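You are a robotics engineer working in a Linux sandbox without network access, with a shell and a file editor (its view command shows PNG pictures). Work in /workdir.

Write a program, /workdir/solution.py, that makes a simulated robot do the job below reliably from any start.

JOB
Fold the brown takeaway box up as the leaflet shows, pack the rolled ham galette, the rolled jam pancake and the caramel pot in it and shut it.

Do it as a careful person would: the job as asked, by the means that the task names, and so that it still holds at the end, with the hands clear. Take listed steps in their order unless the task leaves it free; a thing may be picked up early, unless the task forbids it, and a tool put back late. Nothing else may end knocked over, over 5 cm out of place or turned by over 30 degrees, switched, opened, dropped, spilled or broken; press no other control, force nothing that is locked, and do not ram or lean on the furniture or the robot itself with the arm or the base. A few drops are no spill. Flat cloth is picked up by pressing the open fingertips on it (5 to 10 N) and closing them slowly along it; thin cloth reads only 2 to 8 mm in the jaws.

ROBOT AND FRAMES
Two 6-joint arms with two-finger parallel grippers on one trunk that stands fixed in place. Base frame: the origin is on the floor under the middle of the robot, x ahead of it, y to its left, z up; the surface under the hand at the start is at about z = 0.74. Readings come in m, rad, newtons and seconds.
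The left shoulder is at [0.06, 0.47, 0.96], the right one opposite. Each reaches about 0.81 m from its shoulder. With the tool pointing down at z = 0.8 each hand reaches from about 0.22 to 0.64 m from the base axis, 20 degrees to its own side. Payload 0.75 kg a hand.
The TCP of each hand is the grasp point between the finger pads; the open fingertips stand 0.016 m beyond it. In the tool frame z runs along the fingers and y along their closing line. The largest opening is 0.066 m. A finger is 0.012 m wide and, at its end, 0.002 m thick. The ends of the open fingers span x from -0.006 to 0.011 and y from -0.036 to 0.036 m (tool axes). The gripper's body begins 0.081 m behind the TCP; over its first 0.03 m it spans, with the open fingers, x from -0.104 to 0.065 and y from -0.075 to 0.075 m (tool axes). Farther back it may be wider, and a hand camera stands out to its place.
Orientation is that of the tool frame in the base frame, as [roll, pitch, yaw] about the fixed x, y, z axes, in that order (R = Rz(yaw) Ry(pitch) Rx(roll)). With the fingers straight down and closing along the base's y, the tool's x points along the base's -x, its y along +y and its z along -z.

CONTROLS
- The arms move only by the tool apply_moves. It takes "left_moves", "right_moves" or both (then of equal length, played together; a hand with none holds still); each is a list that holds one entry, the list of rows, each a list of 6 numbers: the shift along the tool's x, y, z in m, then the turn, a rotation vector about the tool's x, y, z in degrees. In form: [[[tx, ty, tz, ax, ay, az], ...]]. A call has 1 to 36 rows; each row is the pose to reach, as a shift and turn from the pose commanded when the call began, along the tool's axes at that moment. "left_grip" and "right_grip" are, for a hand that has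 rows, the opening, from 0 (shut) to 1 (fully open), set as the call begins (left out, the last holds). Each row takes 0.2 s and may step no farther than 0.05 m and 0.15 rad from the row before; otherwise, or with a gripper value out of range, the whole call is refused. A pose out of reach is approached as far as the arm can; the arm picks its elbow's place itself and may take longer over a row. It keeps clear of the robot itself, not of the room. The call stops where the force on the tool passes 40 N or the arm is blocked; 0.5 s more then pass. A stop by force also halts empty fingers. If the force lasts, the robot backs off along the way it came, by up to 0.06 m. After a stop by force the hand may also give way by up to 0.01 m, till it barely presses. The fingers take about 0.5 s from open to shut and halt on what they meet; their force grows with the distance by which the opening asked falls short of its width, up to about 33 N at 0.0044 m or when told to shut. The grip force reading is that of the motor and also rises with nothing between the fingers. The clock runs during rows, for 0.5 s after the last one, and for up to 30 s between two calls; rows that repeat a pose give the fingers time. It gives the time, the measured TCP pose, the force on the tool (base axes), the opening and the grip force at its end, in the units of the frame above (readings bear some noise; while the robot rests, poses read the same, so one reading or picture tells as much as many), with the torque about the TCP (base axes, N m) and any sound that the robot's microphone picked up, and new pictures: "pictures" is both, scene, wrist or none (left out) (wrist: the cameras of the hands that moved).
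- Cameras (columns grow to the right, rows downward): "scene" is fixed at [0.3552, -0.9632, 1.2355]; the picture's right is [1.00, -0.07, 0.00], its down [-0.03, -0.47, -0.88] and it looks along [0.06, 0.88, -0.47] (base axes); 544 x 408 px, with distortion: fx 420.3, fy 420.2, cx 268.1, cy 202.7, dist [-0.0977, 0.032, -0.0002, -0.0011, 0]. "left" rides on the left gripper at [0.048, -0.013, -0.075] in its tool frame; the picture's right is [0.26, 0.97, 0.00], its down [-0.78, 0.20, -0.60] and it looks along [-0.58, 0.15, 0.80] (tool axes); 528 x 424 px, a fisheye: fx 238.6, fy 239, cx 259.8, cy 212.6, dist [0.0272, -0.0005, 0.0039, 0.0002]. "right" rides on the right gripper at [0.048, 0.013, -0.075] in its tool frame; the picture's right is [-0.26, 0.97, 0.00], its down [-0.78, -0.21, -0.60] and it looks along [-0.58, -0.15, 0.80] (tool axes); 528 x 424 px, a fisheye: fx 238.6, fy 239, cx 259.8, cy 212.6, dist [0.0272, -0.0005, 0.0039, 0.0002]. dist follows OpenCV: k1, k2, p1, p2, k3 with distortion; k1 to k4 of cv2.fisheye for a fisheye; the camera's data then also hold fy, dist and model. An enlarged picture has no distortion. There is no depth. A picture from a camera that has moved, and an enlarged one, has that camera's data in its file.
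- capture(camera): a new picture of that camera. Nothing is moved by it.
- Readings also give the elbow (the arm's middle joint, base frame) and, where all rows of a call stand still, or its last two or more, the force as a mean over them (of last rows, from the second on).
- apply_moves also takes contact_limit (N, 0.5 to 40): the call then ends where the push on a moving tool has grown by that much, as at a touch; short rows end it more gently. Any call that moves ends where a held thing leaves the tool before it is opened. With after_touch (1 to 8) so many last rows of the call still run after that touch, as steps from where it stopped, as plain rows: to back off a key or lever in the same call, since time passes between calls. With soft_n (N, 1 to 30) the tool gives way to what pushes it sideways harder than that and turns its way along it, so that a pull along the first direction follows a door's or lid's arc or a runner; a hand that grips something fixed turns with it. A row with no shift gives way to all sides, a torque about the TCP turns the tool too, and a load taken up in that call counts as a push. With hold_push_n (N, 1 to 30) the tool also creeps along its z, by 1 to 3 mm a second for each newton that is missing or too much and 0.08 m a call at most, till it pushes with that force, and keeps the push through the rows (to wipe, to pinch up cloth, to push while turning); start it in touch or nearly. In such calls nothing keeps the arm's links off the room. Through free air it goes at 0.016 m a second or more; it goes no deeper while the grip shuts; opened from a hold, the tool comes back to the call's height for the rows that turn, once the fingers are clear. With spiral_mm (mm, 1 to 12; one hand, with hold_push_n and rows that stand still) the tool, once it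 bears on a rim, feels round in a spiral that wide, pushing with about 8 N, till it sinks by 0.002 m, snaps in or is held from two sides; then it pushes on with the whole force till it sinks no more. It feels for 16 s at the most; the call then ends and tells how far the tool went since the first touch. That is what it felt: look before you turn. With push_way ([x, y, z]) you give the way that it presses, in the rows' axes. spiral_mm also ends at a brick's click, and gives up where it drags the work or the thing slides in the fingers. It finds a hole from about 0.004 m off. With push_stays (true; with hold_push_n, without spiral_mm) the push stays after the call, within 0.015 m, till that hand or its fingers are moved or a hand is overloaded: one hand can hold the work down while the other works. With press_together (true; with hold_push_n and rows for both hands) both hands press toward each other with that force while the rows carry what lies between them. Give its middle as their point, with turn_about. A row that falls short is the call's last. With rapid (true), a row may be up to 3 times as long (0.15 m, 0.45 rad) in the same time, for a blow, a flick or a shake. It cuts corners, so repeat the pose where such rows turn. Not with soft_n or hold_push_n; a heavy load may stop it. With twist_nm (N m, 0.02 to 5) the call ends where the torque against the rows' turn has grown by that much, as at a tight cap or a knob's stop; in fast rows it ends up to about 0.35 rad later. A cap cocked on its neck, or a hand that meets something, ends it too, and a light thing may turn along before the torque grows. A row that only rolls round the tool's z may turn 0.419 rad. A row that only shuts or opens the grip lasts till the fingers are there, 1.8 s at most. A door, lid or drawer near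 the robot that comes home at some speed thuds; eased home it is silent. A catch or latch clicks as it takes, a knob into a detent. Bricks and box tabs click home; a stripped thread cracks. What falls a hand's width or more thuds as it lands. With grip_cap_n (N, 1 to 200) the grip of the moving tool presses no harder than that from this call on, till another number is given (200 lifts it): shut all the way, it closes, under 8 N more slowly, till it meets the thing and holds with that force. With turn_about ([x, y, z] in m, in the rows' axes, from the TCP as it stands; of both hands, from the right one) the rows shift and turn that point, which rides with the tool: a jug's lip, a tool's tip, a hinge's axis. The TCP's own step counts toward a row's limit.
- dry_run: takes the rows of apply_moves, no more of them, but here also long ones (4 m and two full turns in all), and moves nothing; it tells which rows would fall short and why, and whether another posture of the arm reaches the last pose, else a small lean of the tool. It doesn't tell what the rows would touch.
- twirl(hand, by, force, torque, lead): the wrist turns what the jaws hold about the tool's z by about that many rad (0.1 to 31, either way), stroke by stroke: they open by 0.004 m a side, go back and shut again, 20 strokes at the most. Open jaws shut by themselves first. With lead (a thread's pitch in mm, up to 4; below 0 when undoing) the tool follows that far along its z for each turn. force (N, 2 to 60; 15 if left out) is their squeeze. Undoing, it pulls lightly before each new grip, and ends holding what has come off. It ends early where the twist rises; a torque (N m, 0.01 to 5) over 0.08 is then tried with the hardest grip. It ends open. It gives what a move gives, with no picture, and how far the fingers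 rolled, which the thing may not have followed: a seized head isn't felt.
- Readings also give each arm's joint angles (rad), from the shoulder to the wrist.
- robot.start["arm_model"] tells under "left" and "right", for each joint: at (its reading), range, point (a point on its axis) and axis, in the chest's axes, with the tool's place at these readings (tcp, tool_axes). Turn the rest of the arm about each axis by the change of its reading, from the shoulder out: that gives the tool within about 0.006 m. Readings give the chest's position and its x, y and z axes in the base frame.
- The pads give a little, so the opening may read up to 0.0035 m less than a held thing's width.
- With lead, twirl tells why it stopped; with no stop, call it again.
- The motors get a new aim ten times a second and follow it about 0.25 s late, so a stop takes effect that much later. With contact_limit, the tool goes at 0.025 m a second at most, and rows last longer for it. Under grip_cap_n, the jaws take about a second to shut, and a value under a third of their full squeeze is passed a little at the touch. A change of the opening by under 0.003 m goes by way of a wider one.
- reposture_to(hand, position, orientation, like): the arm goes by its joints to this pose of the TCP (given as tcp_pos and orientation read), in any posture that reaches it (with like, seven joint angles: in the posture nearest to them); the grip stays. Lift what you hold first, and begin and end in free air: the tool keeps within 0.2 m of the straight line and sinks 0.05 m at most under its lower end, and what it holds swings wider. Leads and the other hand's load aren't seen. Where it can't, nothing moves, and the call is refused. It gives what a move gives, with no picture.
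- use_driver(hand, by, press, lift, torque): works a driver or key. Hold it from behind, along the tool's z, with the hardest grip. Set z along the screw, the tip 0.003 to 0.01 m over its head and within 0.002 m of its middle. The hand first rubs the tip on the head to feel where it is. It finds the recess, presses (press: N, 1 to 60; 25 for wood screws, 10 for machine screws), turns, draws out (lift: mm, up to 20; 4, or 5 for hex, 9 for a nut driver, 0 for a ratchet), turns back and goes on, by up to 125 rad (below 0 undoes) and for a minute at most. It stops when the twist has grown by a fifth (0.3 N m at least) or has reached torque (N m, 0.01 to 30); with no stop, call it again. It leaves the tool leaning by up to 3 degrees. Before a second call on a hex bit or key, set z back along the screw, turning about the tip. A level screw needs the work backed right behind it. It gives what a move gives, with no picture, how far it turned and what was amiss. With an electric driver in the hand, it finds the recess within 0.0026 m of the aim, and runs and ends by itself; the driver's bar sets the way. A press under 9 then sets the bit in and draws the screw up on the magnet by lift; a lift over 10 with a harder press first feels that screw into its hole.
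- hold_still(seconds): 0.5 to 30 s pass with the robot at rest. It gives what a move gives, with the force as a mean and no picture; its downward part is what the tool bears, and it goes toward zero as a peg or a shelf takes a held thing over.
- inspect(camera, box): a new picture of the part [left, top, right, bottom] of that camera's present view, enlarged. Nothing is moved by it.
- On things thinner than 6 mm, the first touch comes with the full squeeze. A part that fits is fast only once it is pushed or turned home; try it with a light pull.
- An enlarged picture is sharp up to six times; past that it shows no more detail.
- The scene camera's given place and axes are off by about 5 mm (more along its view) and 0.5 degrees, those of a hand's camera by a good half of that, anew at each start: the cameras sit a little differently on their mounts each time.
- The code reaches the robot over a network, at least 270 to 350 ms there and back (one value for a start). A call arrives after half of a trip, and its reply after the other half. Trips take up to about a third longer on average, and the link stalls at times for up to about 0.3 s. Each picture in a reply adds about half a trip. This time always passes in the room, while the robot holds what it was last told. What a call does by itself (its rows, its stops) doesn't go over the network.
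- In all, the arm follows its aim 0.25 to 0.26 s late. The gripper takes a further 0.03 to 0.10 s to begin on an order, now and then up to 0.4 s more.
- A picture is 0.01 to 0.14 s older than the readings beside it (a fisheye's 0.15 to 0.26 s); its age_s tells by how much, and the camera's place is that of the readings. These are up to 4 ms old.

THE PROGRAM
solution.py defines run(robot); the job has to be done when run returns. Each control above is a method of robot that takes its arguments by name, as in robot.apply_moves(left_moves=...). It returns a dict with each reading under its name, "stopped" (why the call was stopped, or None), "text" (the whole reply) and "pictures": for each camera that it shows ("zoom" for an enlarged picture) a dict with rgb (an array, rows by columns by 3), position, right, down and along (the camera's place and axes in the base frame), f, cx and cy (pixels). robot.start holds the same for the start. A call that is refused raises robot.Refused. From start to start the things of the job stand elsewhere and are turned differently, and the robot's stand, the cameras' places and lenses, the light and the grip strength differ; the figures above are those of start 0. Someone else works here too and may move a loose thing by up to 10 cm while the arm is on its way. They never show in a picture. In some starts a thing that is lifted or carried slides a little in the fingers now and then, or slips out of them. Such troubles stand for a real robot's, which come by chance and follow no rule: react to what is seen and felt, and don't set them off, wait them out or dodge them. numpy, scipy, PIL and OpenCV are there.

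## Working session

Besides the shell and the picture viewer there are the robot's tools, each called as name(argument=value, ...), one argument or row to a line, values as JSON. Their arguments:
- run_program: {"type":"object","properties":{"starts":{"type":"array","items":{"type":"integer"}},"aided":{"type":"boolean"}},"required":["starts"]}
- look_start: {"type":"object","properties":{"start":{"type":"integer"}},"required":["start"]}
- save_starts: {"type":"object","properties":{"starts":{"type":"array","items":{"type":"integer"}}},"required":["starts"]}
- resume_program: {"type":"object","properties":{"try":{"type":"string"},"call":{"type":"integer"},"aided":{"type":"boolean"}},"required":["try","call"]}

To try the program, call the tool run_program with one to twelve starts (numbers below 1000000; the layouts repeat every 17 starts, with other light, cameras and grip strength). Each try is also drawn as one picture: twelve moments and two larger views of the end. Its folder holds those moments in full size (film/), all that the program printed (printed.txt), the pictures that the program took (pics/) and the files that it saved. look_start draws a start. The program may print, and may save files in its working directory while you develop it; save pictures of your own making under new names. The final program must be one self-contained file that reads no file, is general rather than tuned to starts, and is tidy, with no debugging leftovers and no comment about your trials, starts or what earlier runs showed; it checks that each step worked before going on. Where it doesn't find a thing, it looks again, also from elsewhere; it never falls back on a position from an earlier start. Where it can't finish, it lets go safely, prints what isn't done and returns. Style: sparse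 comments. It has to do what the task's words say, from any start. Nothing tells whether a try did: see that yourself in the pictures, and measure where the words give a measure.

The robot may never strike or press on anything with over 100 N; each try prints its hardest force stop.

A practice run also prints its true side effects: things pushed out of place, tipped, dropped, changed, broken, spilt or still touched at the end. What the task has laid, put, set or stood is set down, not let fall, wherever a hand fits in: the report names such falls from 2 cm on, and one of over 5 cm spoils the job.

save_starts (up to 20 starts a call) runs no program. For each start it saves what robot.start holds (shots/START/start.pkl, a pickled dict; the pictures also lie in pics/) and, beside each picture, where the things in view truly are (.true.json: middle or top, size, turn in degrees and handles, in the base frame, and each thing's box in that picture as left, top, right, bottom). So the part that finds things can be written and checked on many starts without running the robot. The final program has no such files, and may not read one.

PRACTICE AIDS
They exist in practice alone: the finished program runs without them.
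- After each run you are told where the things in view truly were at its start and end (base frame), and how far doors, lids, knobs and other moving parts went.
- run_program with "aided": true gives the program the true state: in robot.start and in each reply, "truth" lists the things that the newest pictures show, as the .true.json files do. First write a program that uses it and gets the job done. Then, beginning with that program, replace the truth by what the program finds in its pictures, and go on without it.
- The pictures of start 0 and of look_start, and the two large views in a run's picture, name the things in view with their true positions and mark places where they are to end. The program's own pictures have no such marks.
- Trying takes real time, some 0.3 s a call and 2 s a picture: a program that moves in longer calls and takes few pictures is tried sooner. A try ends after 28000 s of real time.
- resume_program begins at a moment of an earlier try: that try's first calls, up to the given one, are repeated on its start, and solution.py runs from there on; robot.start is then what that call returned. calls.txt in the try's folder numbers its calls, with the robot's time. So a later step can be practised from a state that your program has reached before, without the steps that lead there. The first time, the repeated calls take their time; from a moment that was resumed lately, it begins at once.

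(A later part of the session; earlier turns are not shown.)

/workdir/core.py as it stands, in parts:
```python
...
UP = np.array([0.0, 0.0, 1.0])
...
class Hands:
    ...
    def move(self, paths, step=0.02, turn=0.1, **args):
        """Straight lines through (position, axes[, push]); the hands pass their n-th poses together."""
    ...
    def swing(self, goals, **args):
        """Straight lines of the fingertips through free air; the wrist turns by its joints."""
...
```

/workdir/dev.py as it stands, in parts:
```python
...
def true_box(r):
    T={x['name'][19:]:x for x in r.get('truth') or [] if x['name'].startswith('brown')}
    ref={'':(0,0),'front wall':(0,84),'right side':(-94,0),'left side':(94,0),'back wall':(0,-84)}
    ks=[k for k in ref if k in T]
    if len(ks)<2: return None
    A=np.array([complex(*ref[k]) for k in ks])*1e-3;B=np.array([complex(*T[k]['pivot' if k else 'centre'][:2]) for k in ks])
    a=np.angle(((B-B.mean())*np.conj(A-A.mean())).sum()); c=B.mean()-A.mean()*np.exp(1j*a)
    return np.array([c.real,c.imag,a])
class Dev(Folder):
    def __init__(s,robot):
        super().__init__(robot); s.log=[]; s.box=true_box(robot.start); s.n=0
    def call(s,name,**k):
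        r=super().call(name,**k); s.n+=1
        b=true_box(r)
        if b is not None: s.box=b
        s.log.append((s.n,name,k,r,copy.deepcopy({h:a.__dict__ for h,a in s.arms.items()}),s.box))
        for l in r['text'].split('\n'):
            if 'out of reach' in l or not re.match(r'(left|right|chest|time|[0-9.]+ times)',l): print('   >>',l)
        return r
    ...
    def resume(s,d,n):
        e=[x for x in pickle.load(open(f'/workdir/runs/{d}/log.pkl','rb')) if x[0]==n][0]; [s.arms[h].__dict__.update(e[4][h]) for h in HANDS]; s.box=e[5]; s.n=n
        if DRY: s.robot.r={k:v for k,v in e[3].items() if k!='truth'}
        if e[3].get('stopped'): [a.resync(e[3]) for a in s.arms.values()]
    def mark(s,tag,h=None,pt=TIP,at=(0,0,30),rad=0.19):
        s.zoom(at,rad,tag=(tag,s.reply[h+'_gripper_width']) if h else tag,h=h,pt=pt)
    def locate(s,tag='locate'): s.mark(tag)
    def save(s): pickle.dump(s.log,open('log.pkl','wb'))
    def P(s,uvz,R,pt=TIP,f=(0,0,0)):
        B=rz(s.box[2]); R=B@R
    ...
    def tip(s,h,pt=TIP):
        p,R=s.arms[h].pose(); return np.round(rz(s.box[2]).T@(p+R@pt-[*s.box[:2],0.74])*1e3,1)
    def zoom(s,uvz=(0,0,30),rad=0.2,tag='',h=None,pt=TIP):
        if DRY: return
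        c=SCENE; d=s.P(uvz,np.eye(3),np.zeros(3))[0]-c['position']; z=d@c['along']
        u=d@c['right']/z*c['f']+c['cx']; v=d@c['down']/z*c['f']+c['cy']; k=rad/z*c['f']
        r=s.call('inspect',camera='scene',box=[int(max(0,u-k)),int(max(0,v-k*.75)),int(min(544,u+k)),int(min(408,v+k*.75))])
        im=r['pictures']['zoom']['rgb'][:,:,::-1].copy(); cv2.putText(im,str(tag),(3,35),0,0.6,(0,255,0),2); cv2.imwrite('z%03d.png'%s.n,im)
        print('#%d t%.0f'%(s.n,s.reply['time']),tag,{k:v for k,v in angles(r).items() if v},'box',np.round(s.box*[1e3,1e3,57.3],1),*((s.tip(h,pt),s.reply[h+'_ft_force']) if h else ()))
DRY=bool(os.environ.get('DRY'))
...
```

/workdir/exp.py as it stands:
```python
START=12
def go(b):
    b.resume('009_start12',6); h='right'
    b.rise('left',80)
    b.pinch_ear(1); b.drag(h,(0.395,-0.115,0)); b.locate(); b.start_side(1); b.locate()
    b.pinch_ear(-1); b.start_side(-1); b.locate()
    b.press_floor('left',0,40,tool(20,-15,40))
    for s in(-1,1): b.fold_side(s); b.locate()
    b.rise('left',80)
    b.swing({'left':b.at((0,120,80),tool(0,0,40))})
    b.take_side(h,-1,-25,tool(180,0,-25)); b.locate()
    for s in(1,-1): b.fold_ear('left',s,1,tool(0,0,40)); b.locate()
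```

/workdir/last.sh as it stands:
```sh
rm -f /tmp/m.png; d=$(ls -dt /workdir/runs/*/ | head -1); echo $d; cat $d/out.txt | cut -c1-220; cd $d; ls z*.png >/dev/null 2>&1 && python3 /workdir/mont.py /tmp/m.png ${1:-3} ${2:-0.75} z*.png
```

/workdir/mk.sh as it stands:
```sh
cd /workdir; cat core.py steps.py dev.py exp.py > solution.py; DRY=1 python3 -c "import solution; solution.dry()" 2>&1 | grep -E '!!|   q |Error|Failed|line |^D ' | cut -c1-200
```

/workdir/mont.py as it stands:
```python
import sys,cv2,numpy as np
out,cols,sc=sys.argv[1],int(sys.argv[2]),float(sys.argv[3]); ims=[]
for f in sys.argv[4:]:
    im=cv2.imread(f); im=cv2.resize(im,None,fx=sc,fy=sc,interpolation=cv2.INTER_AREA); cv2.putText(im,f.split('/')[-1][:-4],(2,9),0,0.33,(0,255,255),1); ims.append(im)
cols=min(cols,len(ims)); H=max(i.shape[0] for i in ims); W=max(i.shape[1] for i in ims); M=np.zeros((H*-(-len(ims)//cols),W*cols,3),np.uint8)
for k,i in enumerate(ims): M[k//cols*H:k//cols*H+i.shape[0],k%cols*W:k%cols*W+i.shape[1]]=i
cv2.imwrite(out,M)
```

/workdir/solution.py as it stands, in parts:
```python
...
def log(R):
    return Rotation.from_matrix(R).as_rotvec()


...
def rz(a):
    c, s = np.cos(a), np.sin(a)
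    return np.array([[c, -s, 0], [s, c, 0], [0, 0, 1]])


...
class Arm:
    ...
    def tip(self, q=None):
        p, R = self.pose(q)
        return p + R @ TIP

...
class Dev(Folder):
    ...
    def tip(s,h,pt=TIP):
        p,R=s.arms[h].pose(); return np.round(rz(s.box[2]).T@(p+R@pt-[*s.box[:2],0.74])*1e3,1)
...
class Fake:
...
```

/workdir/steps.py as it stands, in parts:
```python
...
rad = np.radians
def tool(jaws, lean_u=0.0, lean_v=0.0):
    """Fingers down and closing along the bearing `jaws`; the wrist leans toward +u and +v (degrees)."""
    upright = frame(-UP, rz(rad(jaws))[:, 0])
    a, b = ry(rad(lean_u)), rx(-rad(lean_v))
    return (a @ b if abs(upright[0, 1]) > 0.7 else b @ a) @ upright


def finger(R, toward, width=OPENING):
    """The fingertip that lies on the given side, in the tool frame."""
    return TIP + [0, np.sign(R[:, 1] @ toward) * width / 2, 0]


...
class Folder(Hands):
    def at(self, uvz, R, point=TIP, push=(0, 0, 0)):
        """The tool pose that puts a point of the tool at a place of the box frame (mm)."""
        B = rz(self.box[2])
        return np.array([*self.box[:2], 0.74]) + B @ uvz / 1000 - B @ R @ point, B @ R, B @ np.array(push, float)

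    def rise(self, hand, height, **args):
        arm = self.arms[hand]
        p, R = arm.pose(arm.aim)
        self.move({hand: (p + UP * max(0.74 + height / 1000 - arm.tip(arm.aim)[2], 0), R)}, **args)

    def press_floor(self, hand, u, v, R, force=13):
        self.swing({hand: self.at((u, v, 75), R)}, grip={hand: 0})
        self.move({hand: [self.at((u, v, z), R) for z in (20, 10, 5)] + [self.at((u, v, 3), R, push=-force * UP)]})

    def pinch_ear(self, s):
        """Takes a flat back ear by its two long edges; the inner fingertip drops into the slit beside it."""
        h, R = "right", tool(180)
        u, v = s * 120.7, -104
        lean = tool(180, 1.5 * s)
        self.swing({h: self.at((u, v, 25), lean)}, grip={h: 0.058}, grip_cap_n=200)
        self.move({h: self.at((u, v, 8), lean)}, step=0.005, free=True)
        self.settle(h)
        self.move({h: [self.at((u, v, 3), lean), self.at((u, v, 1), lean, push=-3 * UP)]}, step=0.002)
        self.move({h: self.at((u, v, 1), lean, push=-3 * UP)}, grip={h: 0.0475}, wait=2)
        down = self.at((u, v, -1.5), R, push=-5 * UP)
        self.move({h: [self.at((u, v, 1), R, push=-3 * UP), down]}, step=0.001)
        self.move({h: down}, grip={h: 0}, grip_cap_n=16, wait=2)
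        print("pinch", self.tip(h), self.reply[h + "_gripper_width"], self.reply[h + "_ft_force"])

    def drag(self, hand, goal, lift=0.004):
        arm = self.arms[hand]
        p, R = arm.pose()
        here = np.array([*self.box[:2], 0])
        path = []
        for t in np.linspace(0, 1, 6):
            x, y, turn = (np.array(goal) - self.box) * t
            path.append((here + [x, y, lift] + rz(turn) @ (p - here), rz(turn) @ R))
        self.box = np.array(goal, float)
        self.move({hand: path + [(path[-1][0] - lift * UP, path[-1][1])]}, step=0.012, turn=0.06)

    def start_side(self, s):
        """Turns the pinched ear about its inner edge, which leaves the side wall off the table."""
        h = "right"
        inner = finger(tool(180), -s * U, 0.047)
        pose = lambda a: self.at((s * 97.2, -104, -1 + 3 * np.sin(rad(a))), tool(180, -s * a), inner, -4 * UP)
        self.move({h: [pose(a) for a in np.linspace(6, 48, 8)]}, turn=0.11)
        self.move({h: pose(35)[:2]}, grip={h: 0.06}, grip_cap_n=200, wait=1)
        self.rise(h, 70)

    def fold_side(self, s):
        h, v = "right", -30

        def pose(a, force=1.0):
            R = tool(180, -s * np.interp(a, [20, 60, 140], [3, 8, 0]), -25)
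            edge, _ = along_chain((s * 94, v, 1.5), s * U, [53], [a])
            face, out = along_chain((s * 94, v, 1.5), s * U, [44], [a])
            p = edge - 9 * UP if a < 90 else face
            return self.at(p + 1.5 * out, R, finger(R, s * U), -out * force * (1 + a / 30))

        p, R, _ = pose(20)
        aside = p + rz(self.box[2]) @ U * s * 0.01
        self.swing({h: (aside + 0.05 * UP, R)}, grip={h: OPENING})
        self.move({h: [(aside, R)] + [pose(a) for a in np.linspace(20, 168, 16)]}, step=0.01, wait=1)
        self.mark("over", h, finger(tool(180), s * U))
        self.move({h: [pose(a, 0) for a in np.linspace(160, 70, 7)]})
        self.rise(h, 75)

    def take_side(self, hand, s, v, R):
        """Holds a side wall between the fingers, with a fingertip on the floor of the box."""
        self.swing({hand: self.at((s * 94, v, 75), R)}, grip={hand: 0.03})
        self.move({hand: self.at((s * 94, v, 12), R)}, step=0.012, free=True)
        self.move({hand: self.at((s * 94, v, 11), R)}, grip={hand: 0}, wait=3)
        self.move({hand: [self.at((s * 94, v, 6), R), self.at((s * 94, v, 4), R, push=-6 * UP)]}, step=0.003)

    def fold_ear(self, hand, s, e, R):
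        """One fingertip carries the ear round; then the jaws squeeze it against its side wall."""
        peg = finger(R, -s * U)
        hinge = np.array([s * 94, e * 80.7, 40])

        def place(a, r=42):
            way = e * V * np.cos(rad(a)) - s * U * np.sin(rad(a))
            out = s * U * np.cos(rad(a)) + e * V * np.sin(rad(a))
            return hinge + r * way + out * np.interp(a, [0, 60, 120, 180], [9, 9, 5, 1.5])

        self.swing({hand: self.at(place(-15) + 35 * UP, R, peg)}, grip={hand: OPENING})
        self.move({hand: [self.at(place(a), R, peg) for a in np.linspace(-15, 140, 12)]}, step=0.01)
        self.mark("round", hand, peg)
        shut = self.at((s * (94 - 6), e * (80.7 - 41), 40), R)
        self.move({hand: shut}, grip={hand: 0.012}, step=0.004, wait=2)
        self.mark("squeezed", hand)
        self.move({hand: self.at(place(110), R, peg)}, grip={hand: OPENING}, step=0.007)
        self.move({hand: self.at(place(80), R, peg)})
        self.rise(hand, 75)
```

```bash
cd /workdir && sh last.sh 3 0.6 | grep -v '!!'; cat runs/031_start12/calls.txt | cut -c1-200; grep -v '!!' runs/030_start12/out.txt
```

```text
/workdir/runs/031_start12/
pinch [ 123.  -104.4   -0.4] 0.0467 [4.5, 1.9, 15.6]
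#15 t34 locate {} box [ 395.2 -115.     0.5]
   >> stopped in row 8 (right hand): the held thing left the tool; the commanded pose is now the measured one
EXC Stopped('stopped in row 8 (right hand): the held thing left the tool; the commanded pose is now the measured one') ['go:b.pinch_ear(1); b.drag(h,(0.395,-0.115,0)); b.locate(); b.st', 'start_side:self.move({h: [pose(a
1 4.2 s apply_moves
2 6.0 s apply_moves
3 7.8 s apply_moves
4 10.7 s apply_moves
5 13.3 s apply_moves
6 13.7 s inspect
7 15.3 s apply_moves
8 22.9 s apply_moves
9 24.5 s apply_moves
10 26.2 s apply_moves
11 27.9 s apply_moves
12 29.9 s apply_moves
13 31.4 s apply_moves
14 33.6 s apply_moves
15 34.0 s inspect
16 36.6 s apply_moves
pinch [ 122.7 -105.    -0.4] 0.0467 [6.2, 2.6, 15.5]
#16 t34 locate {} box [ 396.  -114.4    0.2]
   >> stopped in row 4 (right hand): the held thing left the tool; the commanded pose is now the measured one
EXC Stopped('stopped in row 4 (right hand): the held thing left the tool; the commanded pose is now the measured one') ['go:b.pinch_ear(1); b.drag(h,(0.395,-0.115,0)); b.locate(); b.st', 'start_side:self.move({h: [pose(a) for a in (40, 32, 25)]}, turn=0.14)']
```

```bash
cd /workdir && python3 - <<'E'
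s=open('steps.py').read()
a=s.index("    def start_side"); b=s.index("    def fold_side")
s=s[:a]+'''    def start_side(self, s):
        """Turns the pinched ear about its inner edge, in strokes, which leaves the side wall off the table."""
        h = "right"

        def pose(a, width=0.047, force=4):
            inner = finger(tool(180), -s * U, width)
            return self.at((s * 97.2, -104, -1 + 3 * np.sin(rad(a))), tool(180, -s * a), inner, -force * UP)

        for top in (30, 42):
            self.move({h: pose(0, 0.054)}, grip={h: 0.054}, grip_cap_n=200, turn=0.14, wait=1)
            self.move({h: pose(0)}, grip={h: 0.042}, wait=1)
            self.mark("grip", h)
            try:
                self.move({h: [pose(a) for a in np.arange(6, top + 1, 6)]}, turn=0.11)
            except Stopped:
                pass
            self.mark("top", h)
        self.move({h: pose(25, 0.058, 0)}, grip={h: 0.058}, turn=0.14)
        self.rise(h, 70)

'''+s[b:]
open('steps.py','w').write(s)
E
sh mk.sh
```

```text
  !! 40 fold_side:self.move({h: [(aside, R)] + [pose(a) for a in np. {'arms': 14}
  !! 41 fold_side:self.move({h: [pose(a, 0) for a in np.linspace(160 {'arms': 14}
  !! 55 fold_ear:self.move({hand: shut}, grip={hand: 0.012}, step=0 {'lroom': 14}
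  !! 60 fold_ear:self.move({hand: [self.at(place(a), R, peg) for a  {'lplat': 9}
```

resume_program(
  try="009_start12",
  call=6,
  aided=true,
)

```text
start 12: the program ran to its end; ended at 98 s after 45 calls; force stops 1, the hardest at 40 N; side effects: crepe box is still touched; crepe box right side is still touched; picture: runs/032_start12/film.png
truly, at the start (base frame, m): brown takeaway box middle [0.4, -0.122, 0.741], turned 179.0 degrees; rolled ham galette middle [0.539, 0.119, 0.752], turned 26.0 degrees; brown takeaway box inside top [0.4, -0.124, 0.743], turned 179.0 degrees; rolled jam pancake middle [0.425, 0.163, 0.752], turned -98.0 degrees; caramel pot middle [0.336, 0.225, 0.749], turned 149.0 degrees; brown takeaway box inner wall middle [0.402, 0.048, 0.741], turned to -0.0 degrees (shut 90.0, open 0.0); brown takeaway box wall top middle [0.402, 0.019, 0.741], turned to -0.0 degrees (shut 90.0, open 0.0); brown takeaway box front wall middle [0.401, -0.011, 0.741], turned to -0.0 degrees (shut 90.0, open 0.0); brown takeaway box right front ear middle [0.281, -0.01, 0.741], turned to -0.0 degrees (shut 90.0, open 0.0); brown takeaway box right side middle [0.279, -0.12, 0.741], turned to 0.0 degrees (shut 90.0, open 0.0); brown takeaway box left front ear middle [0.522, -0.014, 0.741], turned to -0.0 degrees (shut 90.0, open 0.0); brown takeaway box right back ear middle [0.278, -0.23, 0.741], turned to 0.0 degrees (shut 90.0, open 0.0); brown takeaway box back wall middle [0.398, -0.233, 0.741], turned to -0.0 degrees (shut 90.0, open 0.0); brown takeaway box right lid wing middle [0.287, -0.34, 0.741], turned to 0.0 degrees (shut 90.0, open 0.0); brown takeaway box left side middle [0.52, -0.124, 0.741], turned to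 0.0 degrees (shut 90.0, open 0.0); brown takeaway box lid middle [0.397, -0.338, 0.741], turned to 0.0 degrees (shut 90.0, open 0.0)
truly, at the end (base frame, m): brown takeaway box middle [0.389, -0.121, 0.741], turned -179.0 degrees; rolled ham galette middle [0.539, 0.119, 0.752], turned 26.0 degrees; brown takeaway box inside top [0.389, -0.122, 0.743], turned -179.0 degrees; rolled jam pancake middle [0.425, 0.163, 0.752], turned -98.0 degrees; caramel pot middle [0.336, 0.225, 0.749], turned 149.0 degrees; brown takeaway box right side middle [0.317, -0.121, 0.757], turned to 144.5 degrees (shut 90.0, open 0.0); brown takeaway box front wall middle [0.388, -0.01, 0.742], turned to 0.0 degrees (shut 90.0, open 0.0); brown takeaway box right back ear middle [0.311, -0.229, 0.766], turned to -23.5 degrees (shut 90.0, open 0.0); brown takeaway box wall top middle [0.388, 0.02, 0.742], turned to 0.0 degrees (shut 90.0, open 0.0); brown takeaway box right front ear middle [0.309, -0.014, 0.766], turned to -23.5 degrees (shut 90.0, open 0.0); brown takeaway box back wall middle [0.39, -0.231, 0.742], turned to 0.1 degrees (shut 90.0, open 0.0); brown takeaway box inner wall middle [0.387, 0.05, 0.742], turned to 0.0 degrees (shut 90.0, open 0.0); brown takeaway box left side middle [0.507, -0.119, 0.752], turned to 24.2 degrees (shut 90.0, open 0.0); brown takeaway box left front ear middle [0.506, -0.009, 0.752], turned to 0.1 degrees (shut 90.0, open 0.0); brown takeaway box left back ear middle [0.508, -0.229, 0.753], turned to 1.0 degrees (shut 90.0, open 0.0); brown takeaway box lid middle [0.391, -0.337, 0.742], turned to -0.1 degrees (shut 90.0, open 0.0)
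truly, parts that move: brown takeaway box inner wall turns from 90 (shut) to 0 (open) degrees: -0 at the start, -0 to -0 on the way, 0 at the end; brown takeaway box wall top turns from 90 (shut) to 0 (open) degrees: -0 at the start, -0 to -0 on the way, 0 at the end; brown takeaway box front wall turns from 90 (shut) to 0 (open) degrees: -0 at the start, -0 to 0.4 on the way, 0 at the end; brown takeaway box right front ear turns from 90 (shut) to 0 (open) degrees: -0 at the start, -23.7 to 0.4 on the way, -23.5 at the end; brown takeaway box right side turns from 90 (shut) to 0 (open) degrees: 0 at the start, 0 to 144.7 on the way, 144.5 at the end; brown takeaway box left front ear turns from 90 (shut) to 0 (open) degrees: -0 at the start, -0 to 0.1 on the way, 0.1 at the end; brown takeaway box right back ear turns from 90 (shut) to 0 (open) degrees: 0 at the start, -23.7 to 0.9 on the way, -23.5 at the end; brown takeaway box back wall turns from 90 (shut) to 0 (open) degrees: -0 at the start, -0.8 to 0.1 on the way, 0.1 at the end
```

```bash
cd /workdir && sh last.sh 5 0.55 | grep -v '!!'
```

```text
/workdir/runs/032_start12/
pinch [ 122.8 -104.6   -0.3] 0.0467 [5.0, 2.6, 15.9]
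#15 t33 locate {} box [ 396.2 -115.4    0.3]
#18 t36 ('grip', 0.0462) {} box [ 396. -115.    0.] [ 122.3 -105.2   -0.1] [14.9, 7.5, -2.3]
#20 t39 ('top', 0.0462) {'EBp': -2, 'Sp': 30} box [ 394. -113.    0.] [ 120.8 -106.9   12.6] [7.5, 5.0, -4.2]
#23 t43 ('grip', 0.0456) {'Sp': 12} box [ 386.8 -118.     2.4] [ 122.2 -104.7   -0.1] [15.4, 8.6, -0.5]
#25 t46 ('top', 0.0456) {'Sp': 53} box [ 387.  -118.     1.9] [ 117.3 -104.1   17.7] [1.5, 0.5, 8.0]
#28 t49 locate {'EBp': 1, 'Sp': 25} box [ 383.8 -121.     3.1]
pinch [-117.9 -103.5    1.9] 0.0497 [-5.5, -6.8, 18.1]
#37 t69 ('grip', 0.0459) {'Sn': 1, 'Sp': 24} box [ 388.2 -120.8    1. ] [-119.4 -103.7    2. ] [-9.7, -10.8, 21.7]
   >> stopped in row 5 (right hand): the held thing left the tool; the commanded pose is now the measured one
#39 t71 ('top', 0.041) {'Sn': 2, 'Sp': 24} box [ 386.2 -120.8    1. ] [-114.7 -103.5    8.9] [5.5, 4.3, 1.5]
#42 t75 ('grip', 0.0464) {'Sn': 2, 'Sp': 24} box [ 384.8 -120.     0.5] [-119.8 -105.8   -0.3] [-10.2, -8.3, 15.9]
#44 t78 ('top', 0.0462) {'EBn': -2, 'Sn': 42, 'Sp': 24} box [ 385.  -119.     0.6] [-114.6 -105.6   16.5] [-7.5, -4.7, 9.1]
#47 t81 locate {'Sn': 18, 'Sp': 24} box [ 385.2 -119.8    0.3]
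   >> stops so far: 1, the hardest at 40 N
   >> stopped in row 23 (right hand): the force on the tool passed its limit at 40 N (the readings are from after the stop); the commanded pose is now the measured one
EXC Stopped('stopped in row 23 (right hand): the force on the tool passed its limit at 40 N (the readings are from after the stop); the commanded pose is now the measured one') ['go:for s in(-1,1): b.fold_side(s); b.loca
```

View /tmp/m.png

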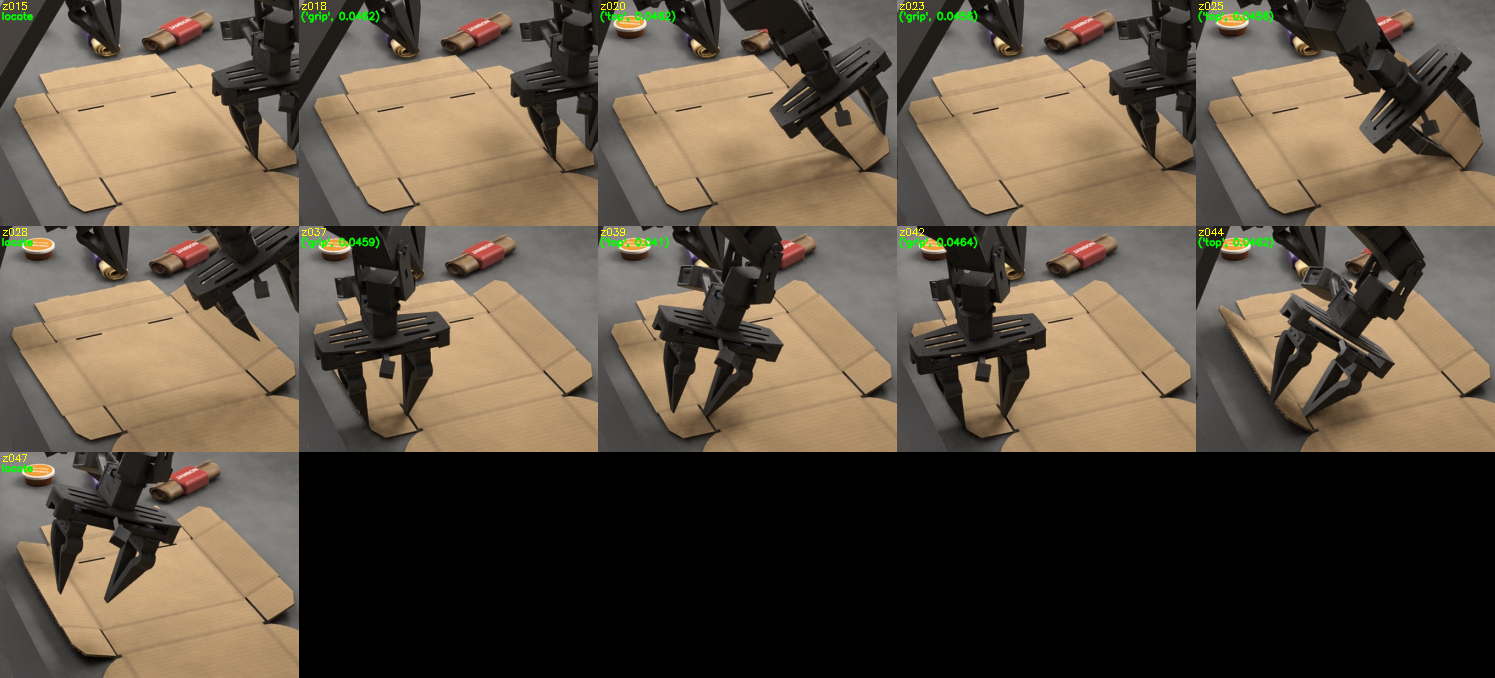

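View /workdir/runs/032_start12/film.png

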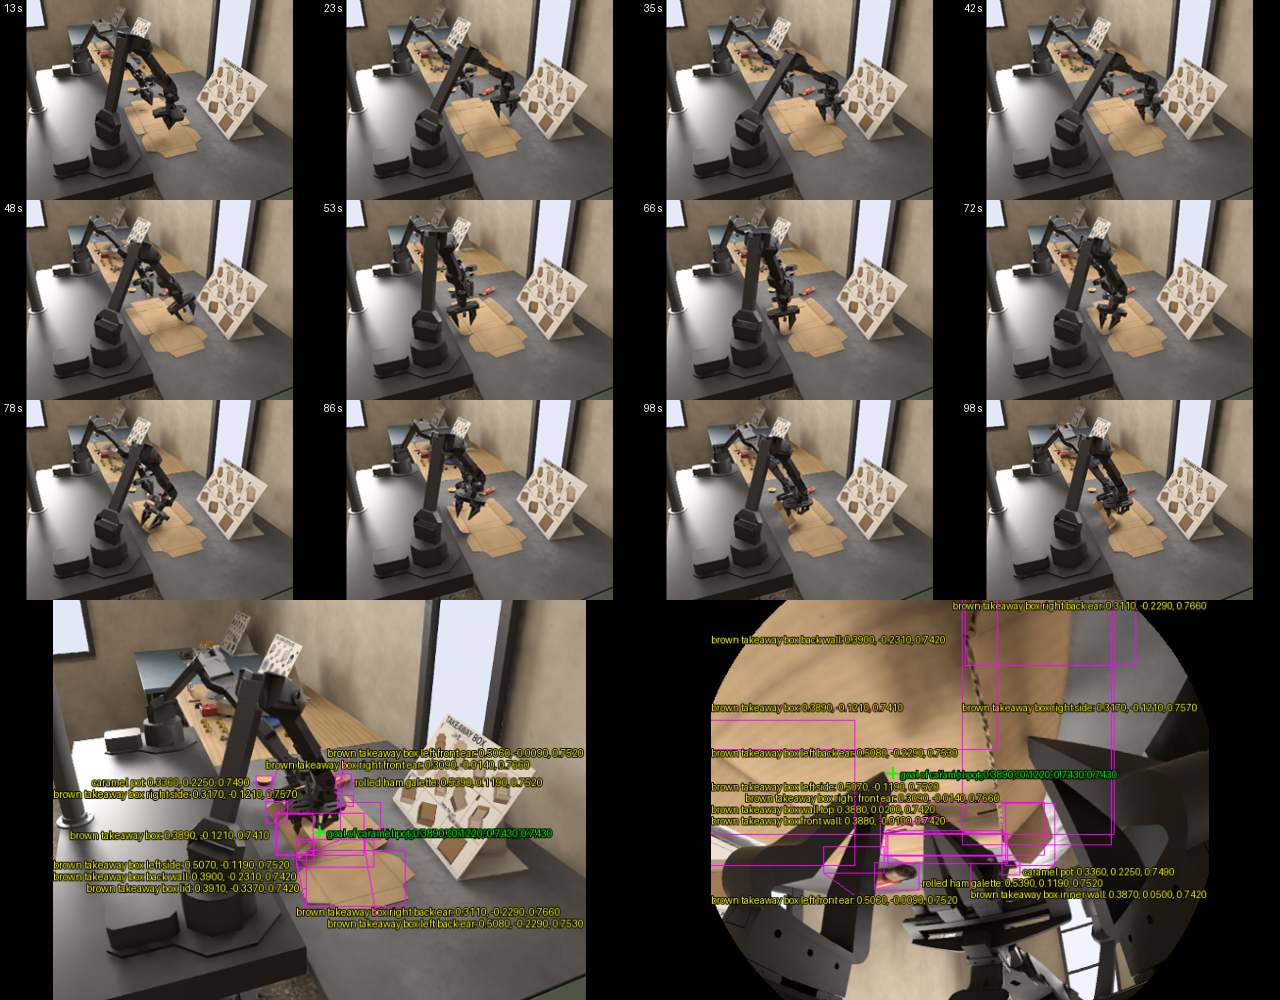

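```bash
cd /workdir
cat > lg.py <<'E'
import sys,pickle,os
os.environ['DRY']='1'
from solution import *
d=sys.argv[1]; a,b=int(sys.argv[2]),int(sys.argv[3]); hs=sys.argv[4:] or ['right']
r=Fake(); r.b=D=Dev(r)
for n,name,k,rep,arms,box in pickle.load(open(f'runs/{d}/log.pkl','rb')):
    if a<=n<=b and name=='apply_moves':
        D.box=box
        for h in hs:
            D.arms[h].__dict__.update(arms[h]); A=D.arms[h]
            aim=np.round(rz(box[2]).T@(A.tip(A.aim)-[*box[:2],0.74])*1e3,1)
            y=rz(box[2]).T@A.pose()[1][:,1]
            print(n,h[0],'t%.0f'%rep['time'],'box',np.round(box*[1e3,1e3,57.3],1),'aim',aim,'tip',D.tip(h),'yz %.1f'%np.degrees(y[2]),'w',round(A.width,4),rep[h+'_gripper_width'],rep[h+'_finger_force'],rep[h+'_ft_force'])
E
python3 lg.py 032_start12 8 14; python3 lg.py 032_start12 29 43
```

```text
8 r t23 box [ 370.2 -113.    -1.8] aim [ 121.  -103.9   25. ] tip [ 120.3 -104.9   25.5] yz 1.9 w 0.058 0.0581 0.0 [-11.1, -7.0, 2.4]
9 r t24 box [ 370.2 -113.    -1.8] aim [ 120.7 -104.     8. ] tip [ 119.9 -103.8    8.5] yz 1.4 w 0.058 0.0581 0.1 [1.9, 0.2, 4.4]
10 r t26 box [ 370.2 -112.8   -1.6] aim [ 120.4 -104.6    1. ] tip [ 118.5 -105.1    1.6] yz 1.9 w 0.058 0.0583 0.6 [-10.1, -5.5, 10.3]
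11 r t28 box [ 367.8 -112.2   -1.6] aim [ 123.1 -104.5    1. ] tip [ 122.4 -105.     0.6] yz 2.0 w 0.0475 0.0473 0.2 [-12.8, -7.5, 7.3]
12 r t30 box [ 367.8 -113.    -1.8] aim [ 121.  -102.8   -1.5] tip [ 122.4 -104.6   -0.2] yz -0.3 w 0.0475 0.0475 0.2 [-5.9, -5.0, 13.2]
13 r t31 box [ 367.2 -113.    -1.8] aim [ 121.6 -102.8   -1.5] tip [ 122.8 -104.6   -0.3] yz -0.3 w 0 0.0467 15.5 [5.0, 2.6, 15.9]
14 r t33 box [ 396.  -115.6    0.2] aim [ 121.5 -104.4   -0.3] tip [ 122.7 -104.3   -0.1] yz -0.3 w 0 0.0467 15.0 [-11.6, -6.8, 4.6]
29 r t53 box [ 383.8 -121.     3.1] aim [-120.7 -104.    25. ] tip [-118.8 -104.    26.4] yz -1.8 w 0.058 0.0583 0.1 [4.3, 5.2, -5.7]
30 r t54 box [ 383.8 -121.     3.1] aim [-120.7 -104.     8. ] tip [-119.8 -103.9    7.4] yz -1.5 w 0.058 0.0583 0.1 [0.2, -0.5, 5.3]
31 r t56 box [ 383.8 -121.     3.1] aim [-120.7 -104.     1. ] tip [-119.4 -103.6    1.3] yz -1.8 w 0.058 0.0581 0.0 [0.9, 1.3, 13.2]
32 r t58 box [ 383.  -121.2    2.7] aim [-119.3 -104.5    1. ] tip [-117.5 -103.9    1.3] yz -2.0 w 0.0475 0.0505 9.8 [1.7, -0.8, 12.3]
33 r t60 box [ 384.2 -121.2    2.2] aim [-121.  -105.    -1.5] tip [-117.8 -104.1    1.9] yz -0.5 w 0.0475 0.05 7.5 [-7.8, -9.6, 21.5]
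34 r t66 box [ 385.8 -122.     1.8] aim [-121.7 -105.1   -1.5] tip [-117.9 -103.5    1.9] yz -0.6 w 0 0.0497 15.1 [-5.5, -6.8, 18.1]
35 r t68 box [ 388.  -120.2    1.5] aim [-125.9 -106.4   -1. ] tip [-120.4 -103.9    1.9] yz -0.6 w 0.054 0.054 0.8 [6.8, 5.9, 0.0]
36 r t69 box [ 388.2 -120.8    1. ] aim [-120.  -104.4   -1. ] tip [-119.4 -103.7    2. ] yz 0.2 w 0.042 0.0459 25.0 [-9.7, -10.8, 21.7]
38 r t71 box [ 386.2 -120.8    1. ] aim [-115.6 -104.    12.2] tip [-114.7 -103.5    8.9] yz 23.2 w 0.042 0.041 0.1 [5.5, 4.3, 1.5]
40 r t74 box [ 388.  -120.     0.6] aim [-125.4 -105.5   -1. ] tip [-123.2 -105.7   -0. ] yz -1.0 w 0.054 0.054 0.1 [5.7, 6.8, -1.3]
41 r t75 box [ 384.8 -120.     0.5] aim [-117.2 -104.3   -1. ] tip [-119.8 -105.8   -0.3] yz -0.6 w 0.042 0.0464 30.0 [-10.2, -8.3, 15.9]
43 r t78 box [ 385.  -119.     0.6] aim [-115.1 -104.7   16.7] tip [-114.6 -105.6   16.5] yz 37.4 w 0.042 0.0462 30.0 [-7.5, -4.7, 9.1]
```

```bash
cd /workdir && python3 - <<'E'
s=open('steps.py').read()
a=s.index("    def pinch_ear"); b=s.index("    def drag")
s=s[:a]+'''    def pinch_ear(self, s):
        """The outer finger shoves the back ear's edge, which puts the inner one over the slit beside the ear."""
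        h, width = "right", 0.048
        outer = finger(tool(180), s * U, width)
        pose = lambda u, z, lean, force=0: self.at((s * (144.5 + u), -104, z), tool(180, s * lean), outer, -force * UP)
        self.swing({h: pose(7, 25, 7)}, grip={h: width}, grip_cap_n=200)
        self.move({h: pose(7, 7, 7)}, step=0.006, free=True)
        path = [pose(7, 0, 7, 2), pose(-2, 0, 7, 2), pose(-3, 0, 4, 2), pose(-5, -0.5, 1, 3), pose(-5, -1.5, 0, 4)]
        self.move({h: path}, step=0.002, turn=0.02)
        self.move({h: path[-1]}, grip={h: 0.042}, wait=1)
        self.box = self.box - [*(rz(self.box[2]) @ U * s * 0.005)[:2], 0]
        self.mark("pinch", h)

'''+s[b:]
s=s.replace('''        for top in (30, 42):
            self.move({h: pose(0, 0.054)}, grip={h: 0.054}, grip_cap_n=200, turn=0.14, wait=1)
            self.move({h: pose(0)}, grip={h: 0.042}, wait=1)
            self.mark("grip", h)
''','''        for top in (30, 42):
            if top > 30:
                self.move({h: pose(0, 0.052)}, grip={h: 0.052}, turn=0.14, wait=1)
                self.move({h: pose(0)}, grip={h: 0.041}, wait=1)
''')
s=s.replace("np.linspace(20, 168, 16)","np.linspace(20, 136, 13)").replace("np.linspace(160, 70, 7)","np.linspace(125, 60, 6)")
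s=s.replace('''        self.swing({hand: self.at((s * 94, v, 75), R)}, grip={hand: 0.03})
        self.move({hand: self.at((s * 94, v, 12), R)}, step=0.012, free=True)''','''        self.swing({hand: self.at((s * 104, v, 75), R)}, grip={hand: 0.05})
        self.move({hand: self.at((s * 94, v, 12), R)}, step=0.012, free=True)''')
a=s.index("        self.move({hand: [self.at(place(a), R, peg) for a in np.linspace(-15, 140")
s=s[:a]+'''        self.move({hand: [self.at(place(a), R, peg) for a in np.linspace(-15, 135, 12)]}, step=0.01)
        self.mark("round", hand, peg)
        self.move({hand: [self.at(place(a), R, peg) for a in np.linspace(120, 50, 5)]})
        self.rise(hand, 75)
'''
s=s.replace("np.interp(a, [0, 60, 120, 180], [9, 9, 5, 1.5])","np.interp(a, [-15, 0, 60, 120, 180], [20, 12, 9, 5, 1.5])")
open('steps.py','w').write(s)
s=open('dev.py').read()
s=s.replace("s.box=true_box(robot.start); s.n=0","s.box=s.tbox=true_box(robot.start); s.n=0").replace("if b is not None: s.box=b","if b is not None: s.tbox=b")
s=s.replace("for h,a in s.arms.items()}),s.box))","for h,a in s.arms.items()}),s.tbox))").replace("s.box=e[5]; s.n=n","s.box=s.tbox=e[5]; s.n=n")
s=s.replace("def locate(s,tag='locate'): s.mark(tag)","def locate(s,tag='locate'):\n        s.mark(tag)\n        if not DRY: s.box=s.tbox")
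s=s.replace("return np.round(rz(s.box[2]).T@(p+R@pt-[*s.box[:2],0.74])*1e3,1)","return np.round(rz(s.tbox[2]).T@(p+R@pt-[*s.tbox[:2],0.74])*1e3,1)").replace("np.round(s.box*[1e3,1e3,57.3],1)","np.round(s.tbox*[1e3,1e3,57.3],1)")
open('dev.py','w').write(s)
E
cat > exp.py <<'E'
START=12
def go(b):
    b.resume('009_start12',6); h='right'
    b.rise('left',80)
    b.pinch_ear(1); b.drag(h,(0.395,-0.115,0)); b.locate(); b.start_side(1); b.locate()
    b.pinch_ear(-1); b.start_side(-1); b.locate()
    b.press_floor('left',0,40,tool(20,-15,40))
    for s in(-1,1): b.fold_side(s); b.locate()
    b.rise('left',80)
    b.swing({'left':b.at((0,120,80),tool(0,0,40))})
    b.take_side(h,-1,-25,tool(180,0,-25)); b.locate()
    for s in(1,-1): b.fold_ear('left',s,1,tool(0,0,40)); b.locate()
E
sh mk.sh
```

```text
  !! 20 pinch_ear:self.move({h: pose(7, 7, 7)}, step=0.006, free=Tru {'rplat': 9}
  !! 21 pinch_ear:self.move({h: path}, step=0.002, turn=0.02) {'rplat': 3}
  !! 45 fold_ear:self.swing({hand: self.at(place(-15) + 35 * UP, R, {'lroom': 0}
     q left [-0.54  1.23  0.41 -0.75  1.2   1.15]
  !! 46 fold_ear:self.move({hand: [self.at(place(a), R, peg) for a  {'lroom': -14}
     q left [-0.54  1.28  0.42 -0.77  1.15  1.19]
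  !! 49 fold_ear:self.swing({hand: self.at(place(-15) + 35 * UP, R, {'lplat': 12}
  !! 50 fold_ear:self.move({hand: [self.at(place(a), R, peg) for a  {'lplat': 3}
```

resume_program(
  try="009_start12",
  call=6,
  aided=true,
)

```text
start 12: the program ran to its end; ended at 140 s after 64 calls; force stops 0; side effects: none; picture: runs/033_start12/film.png
truly, at the start (base frame, m): brown takeaway box middle [0.4, -0.122, 0.741], turned 179.0 degrees; rolled ham galette middle [0.539, 0.119, 0.752], turned 26.0 degrees; brown takeaway box inside top [0.4, -0.124, 0.743], turned 179.0 degrees; rolled jam pancake middle [0.425, 0.163, 0.752], turned -98.0 degrees; caramel pot middle [0.336, 0.225, 0.749], turned 149.0 degrees; brown takeaway box inner wall middle [0.402, 0.048, 0.741], turned to -0.0 degrees (shut 90.0, open 0.0); brown takeaway box wall top middle [0.402, 0.019, 0.741], turned to -0.0 degrees (shut 90.0, open 0.0); brown takeaway box front wall middle [0.401, -0.011, 0.741], turned to -0.0 degrees (shut 90.0, open 0.0); brown takeaway box right front ear middle [0.281, -0.01, 0.741], turned to -0.0 degrees (shut 90.0, open 0.0); brown takeaway box right side middle [0.279, -0.12, 0.741], turned to 0.0 degrees (shut 90.0, open 0.0); brown takeaway box left front ear middle [0.522, -0.014, 0.741], turned to -0.0 degrees (shut 90.0, open 0.0); brown takeaway box right back ear middle [0.278, -0.23, 0.741], turned to 0.0 degrees (shut 90.0, open 0.0); brown takeaway box back wall middle [0.398, -0.233, 0.741], turned to -0.0 degrees (shut 90.0, open 0.0); brown takeaway box right lid wing middle [0.287, -0.34, 0.741], turned to 0.0 degrees (shut 90.0, open 0.0); brown takeaway box left side middle [0.52, -0.124, 0.741], turned to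 0.0 degrees (shut 90.0, open 0.0); brown takeaway box lid middle [0.397, -0.338, 0.741], turned to 0.0 degrees (shut 90.0, open 0.0)
truly, at the end (base frame, m): brown takeaway box middle [0.389, -0.114, 0.741], turned -178.0 degrees; rolled ham galette middle [0.539, 0.119, 0.752], turned 26.0 degrees; brown takeaway box inside top [0.389, -0.116, 0.743], turned -178.0 degrees; rolled jam pancake middle [0.425, 0.163, 0.752], turned -98.0 degrees; caramel pot middle [0.336, 0.225, 0.749], turned 149.0 degrees; brown takeaway box right side middle [0.268, -0.118, 0.742], turned to 0.2 degrees (shut 90.0, open 0.0); brown takeaway box right back ear middle [0.272, -0.228, 0.742], turned to 0.9 degrees (shut 90.0, open 0.0); brown takeaway box right front ear middle [0.265, -0.008, 0.742], turned to 0.5 degrees (shut 90.0, open 0.0); brown takeaway box back wall middle [0.392, -0.225, 0.742], turned to 0.0 degrees (shut 90.0, open 0.0); brown takeaway box front wall middle [0.385, -0.003, 0.742], turned to 0.1 degrees (shut 90.0, open 0.0); brown takeaway box wall top middle [0.384, 0.027, 0.742], turned to 0.0 degrees (shut 90.0, open 0.0); brown takeaway box inner wall middle [0.383, 0.056, 0.742], turned to 0.0 degrees (shut 90.0, open 0.0); brown takeaway box right lid wing middle [0.286, -0.337, 0.742], turned to 0.1 degrees (shut 90.0, open 0.0); brown takeaway box lid middle [0.396, -0.33, 0.742], turned to -0.0 degrees (shut 90.0, open 0.0); brown takeaway box left side middle [0.507, -0.11, 0.752], turned to 24.0 degrees (shut 90.0, open 0.0); brown takeaway box left back ear middle [0.51, -0.22, 0.753], turned to 1.1 degrees (shut 90.0, open 0.0)
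truly, parts that move: brown takeaway box inner wall turns from 90 (shut) to 0 (open) degrees: -0 at the start, -0 to -0 on the way, 0 at the end; brown takeaway box wall top turns from 90 (shut) to 0 (open) degrees: -0 at the start, -0 to -0 on the way, 0 at the end; brown takeaway box front wall turns from 90 (shut) to 0 (open) degrees: -0 at the start, -0 to 0.6 on the way, 0.1 at the end; brown takeaway box right front ear turns from 90 (shut) to 0 (open) degrees: -0 at the start, -0 to 0.6 on the way, 0.5 at the end; brown takeaway box right side turns from 90 (shut) to 0 (open) degrees: 0 at the start, 0 to 0.2 on the way, 0.2 at the end; brown takeaway box left front ear turns from 90 (shut) to 0 (open) degrees: -0 at the start, -0 to 0.1 on the way, 0.1 at the end; brown takeaway box right back ear turns from 90 (shut) to 0 (open) degrees: 0 at the start, 0 to 0.9 on the way, 0.9 at the end; brown takeaway box back wall turns from 90 (shut) to 0 (open) degrees: -0 at the start, -0.2 to 0.1 on the way, 0 at the end
```

```bash
cd /workdir && sh last.sh 5 0.55 | grep -v '!!'
```

```text
/workdir/runs/033_start12/
#12 t31 ('pinch', 0.0464) {} box [ 365.  -111.2   -2.1] [ 122.3 -105.9    0. ] [9.1, 5.5, -0.8]
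#14 t33 locate {} box [ 393.8 -114.     0.2]
#16 t36 ('top', 0.0464) {'EBp': -2, 'Sp': 28} box [ 392.8 -111.8   -1. ] [ 120.8 -105.8   12.2] [9.8, 6.1, -4.5]
#20 t42 ('top', 0.0456) {'Sp': 53, 'EFn': 1} box [ 390.8 -112.8    1. ] [ 116.6 -105.8   17.6] [0.0, -1.0, 10.8]
#23 t46 locate {'EBp': 1, 'Sp': 24, 'EFn': 1} box [ 390.  -115.8    1.5]
   >> right hand out of reach, approached as far as the arm can: row 1 (row 1: the arm would meet the robot's body; short by 0.004 m and 0.0 rad)
#28 t53 ('pinch', 0.0424) {'EBn': 1, 'EFn': 1, 'Sp': 24} box [ 390.  -115.8    1.5] [-127.  -103.8   11.6] [0.5, 2.5, 3.9]
#30 t56 ('top', 0.0424) {'EBn': 1, 'EFn': 1, 'Sp': 24} box [ 390.  -115.8    1.5] [-128.6 -105.3   24.9] [-6.3, -5.6, 3.0]
#34 t62 ('top', 0.0413) {'EBn': 1, 'EFn': 1, 'Sp': 24, 'EBp': 1} box [ 390.  -115.8    1.5] [-126.3 -106.    29.1] [-7.1, -5.9, 3.2]
#37 t65 locate {'EBn': 1, 'EFn': 1, 'Sp': 24, 'EBp': 1} box [ 390.  -115.8    1.5]
#42 t81 ('over', 0.0659) {'EBn': 1, 'Sp': 24, 'EBp': 1} box [ 391.2 -117.6    1.6] [-79.  -29.8  50.2] [-5.0, -5.1, 3.1]
#45 t85 locate {'Sp': 24, 'EBn': 1, 'EBp': 1} box [ 391.4 -117.8    1.6]
#48 t93 ('over', 0.0659) {'Sp': 24, 'EBp': 1, 'EBn': 1} box [ 391.8 -117.8    1.6] [ 36.9 -33.8  54.5] [1.0, 1.5, 3.6]
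#51 t97 locate {'Sp': 24, 'EBp': 1, 'EBn': 1} box [ 392.  -118.     1.3]
#58 t111 locate {'EBn': 1, 'Sp': 24} box [ 389.  -114.     1.9]
#61 t120 ('round', 0.0659) {'Sp': 24, 'EBn': 1, 'EBp': 1} box [ 389.  -114.     1.9] [62.2 54.6 40.3] [-15.2, 11.8, 3.6]
#64 t124 locate {'EBn': 1, 'Sp': 24} box [ 389.  -114.     1.9]
#67 t135 ('round', 0.0659) {'EBn': 1, 'Sp': 24} box [ 389.  -114.     1.9] [-60.9  54.5  40. ] [-5.0, 7.7, 4.5]
#70 t139 locate {'EBn': 1, 'Sp': 24, 'EBp': 1} box [ 389.  -114.     1.9]
```

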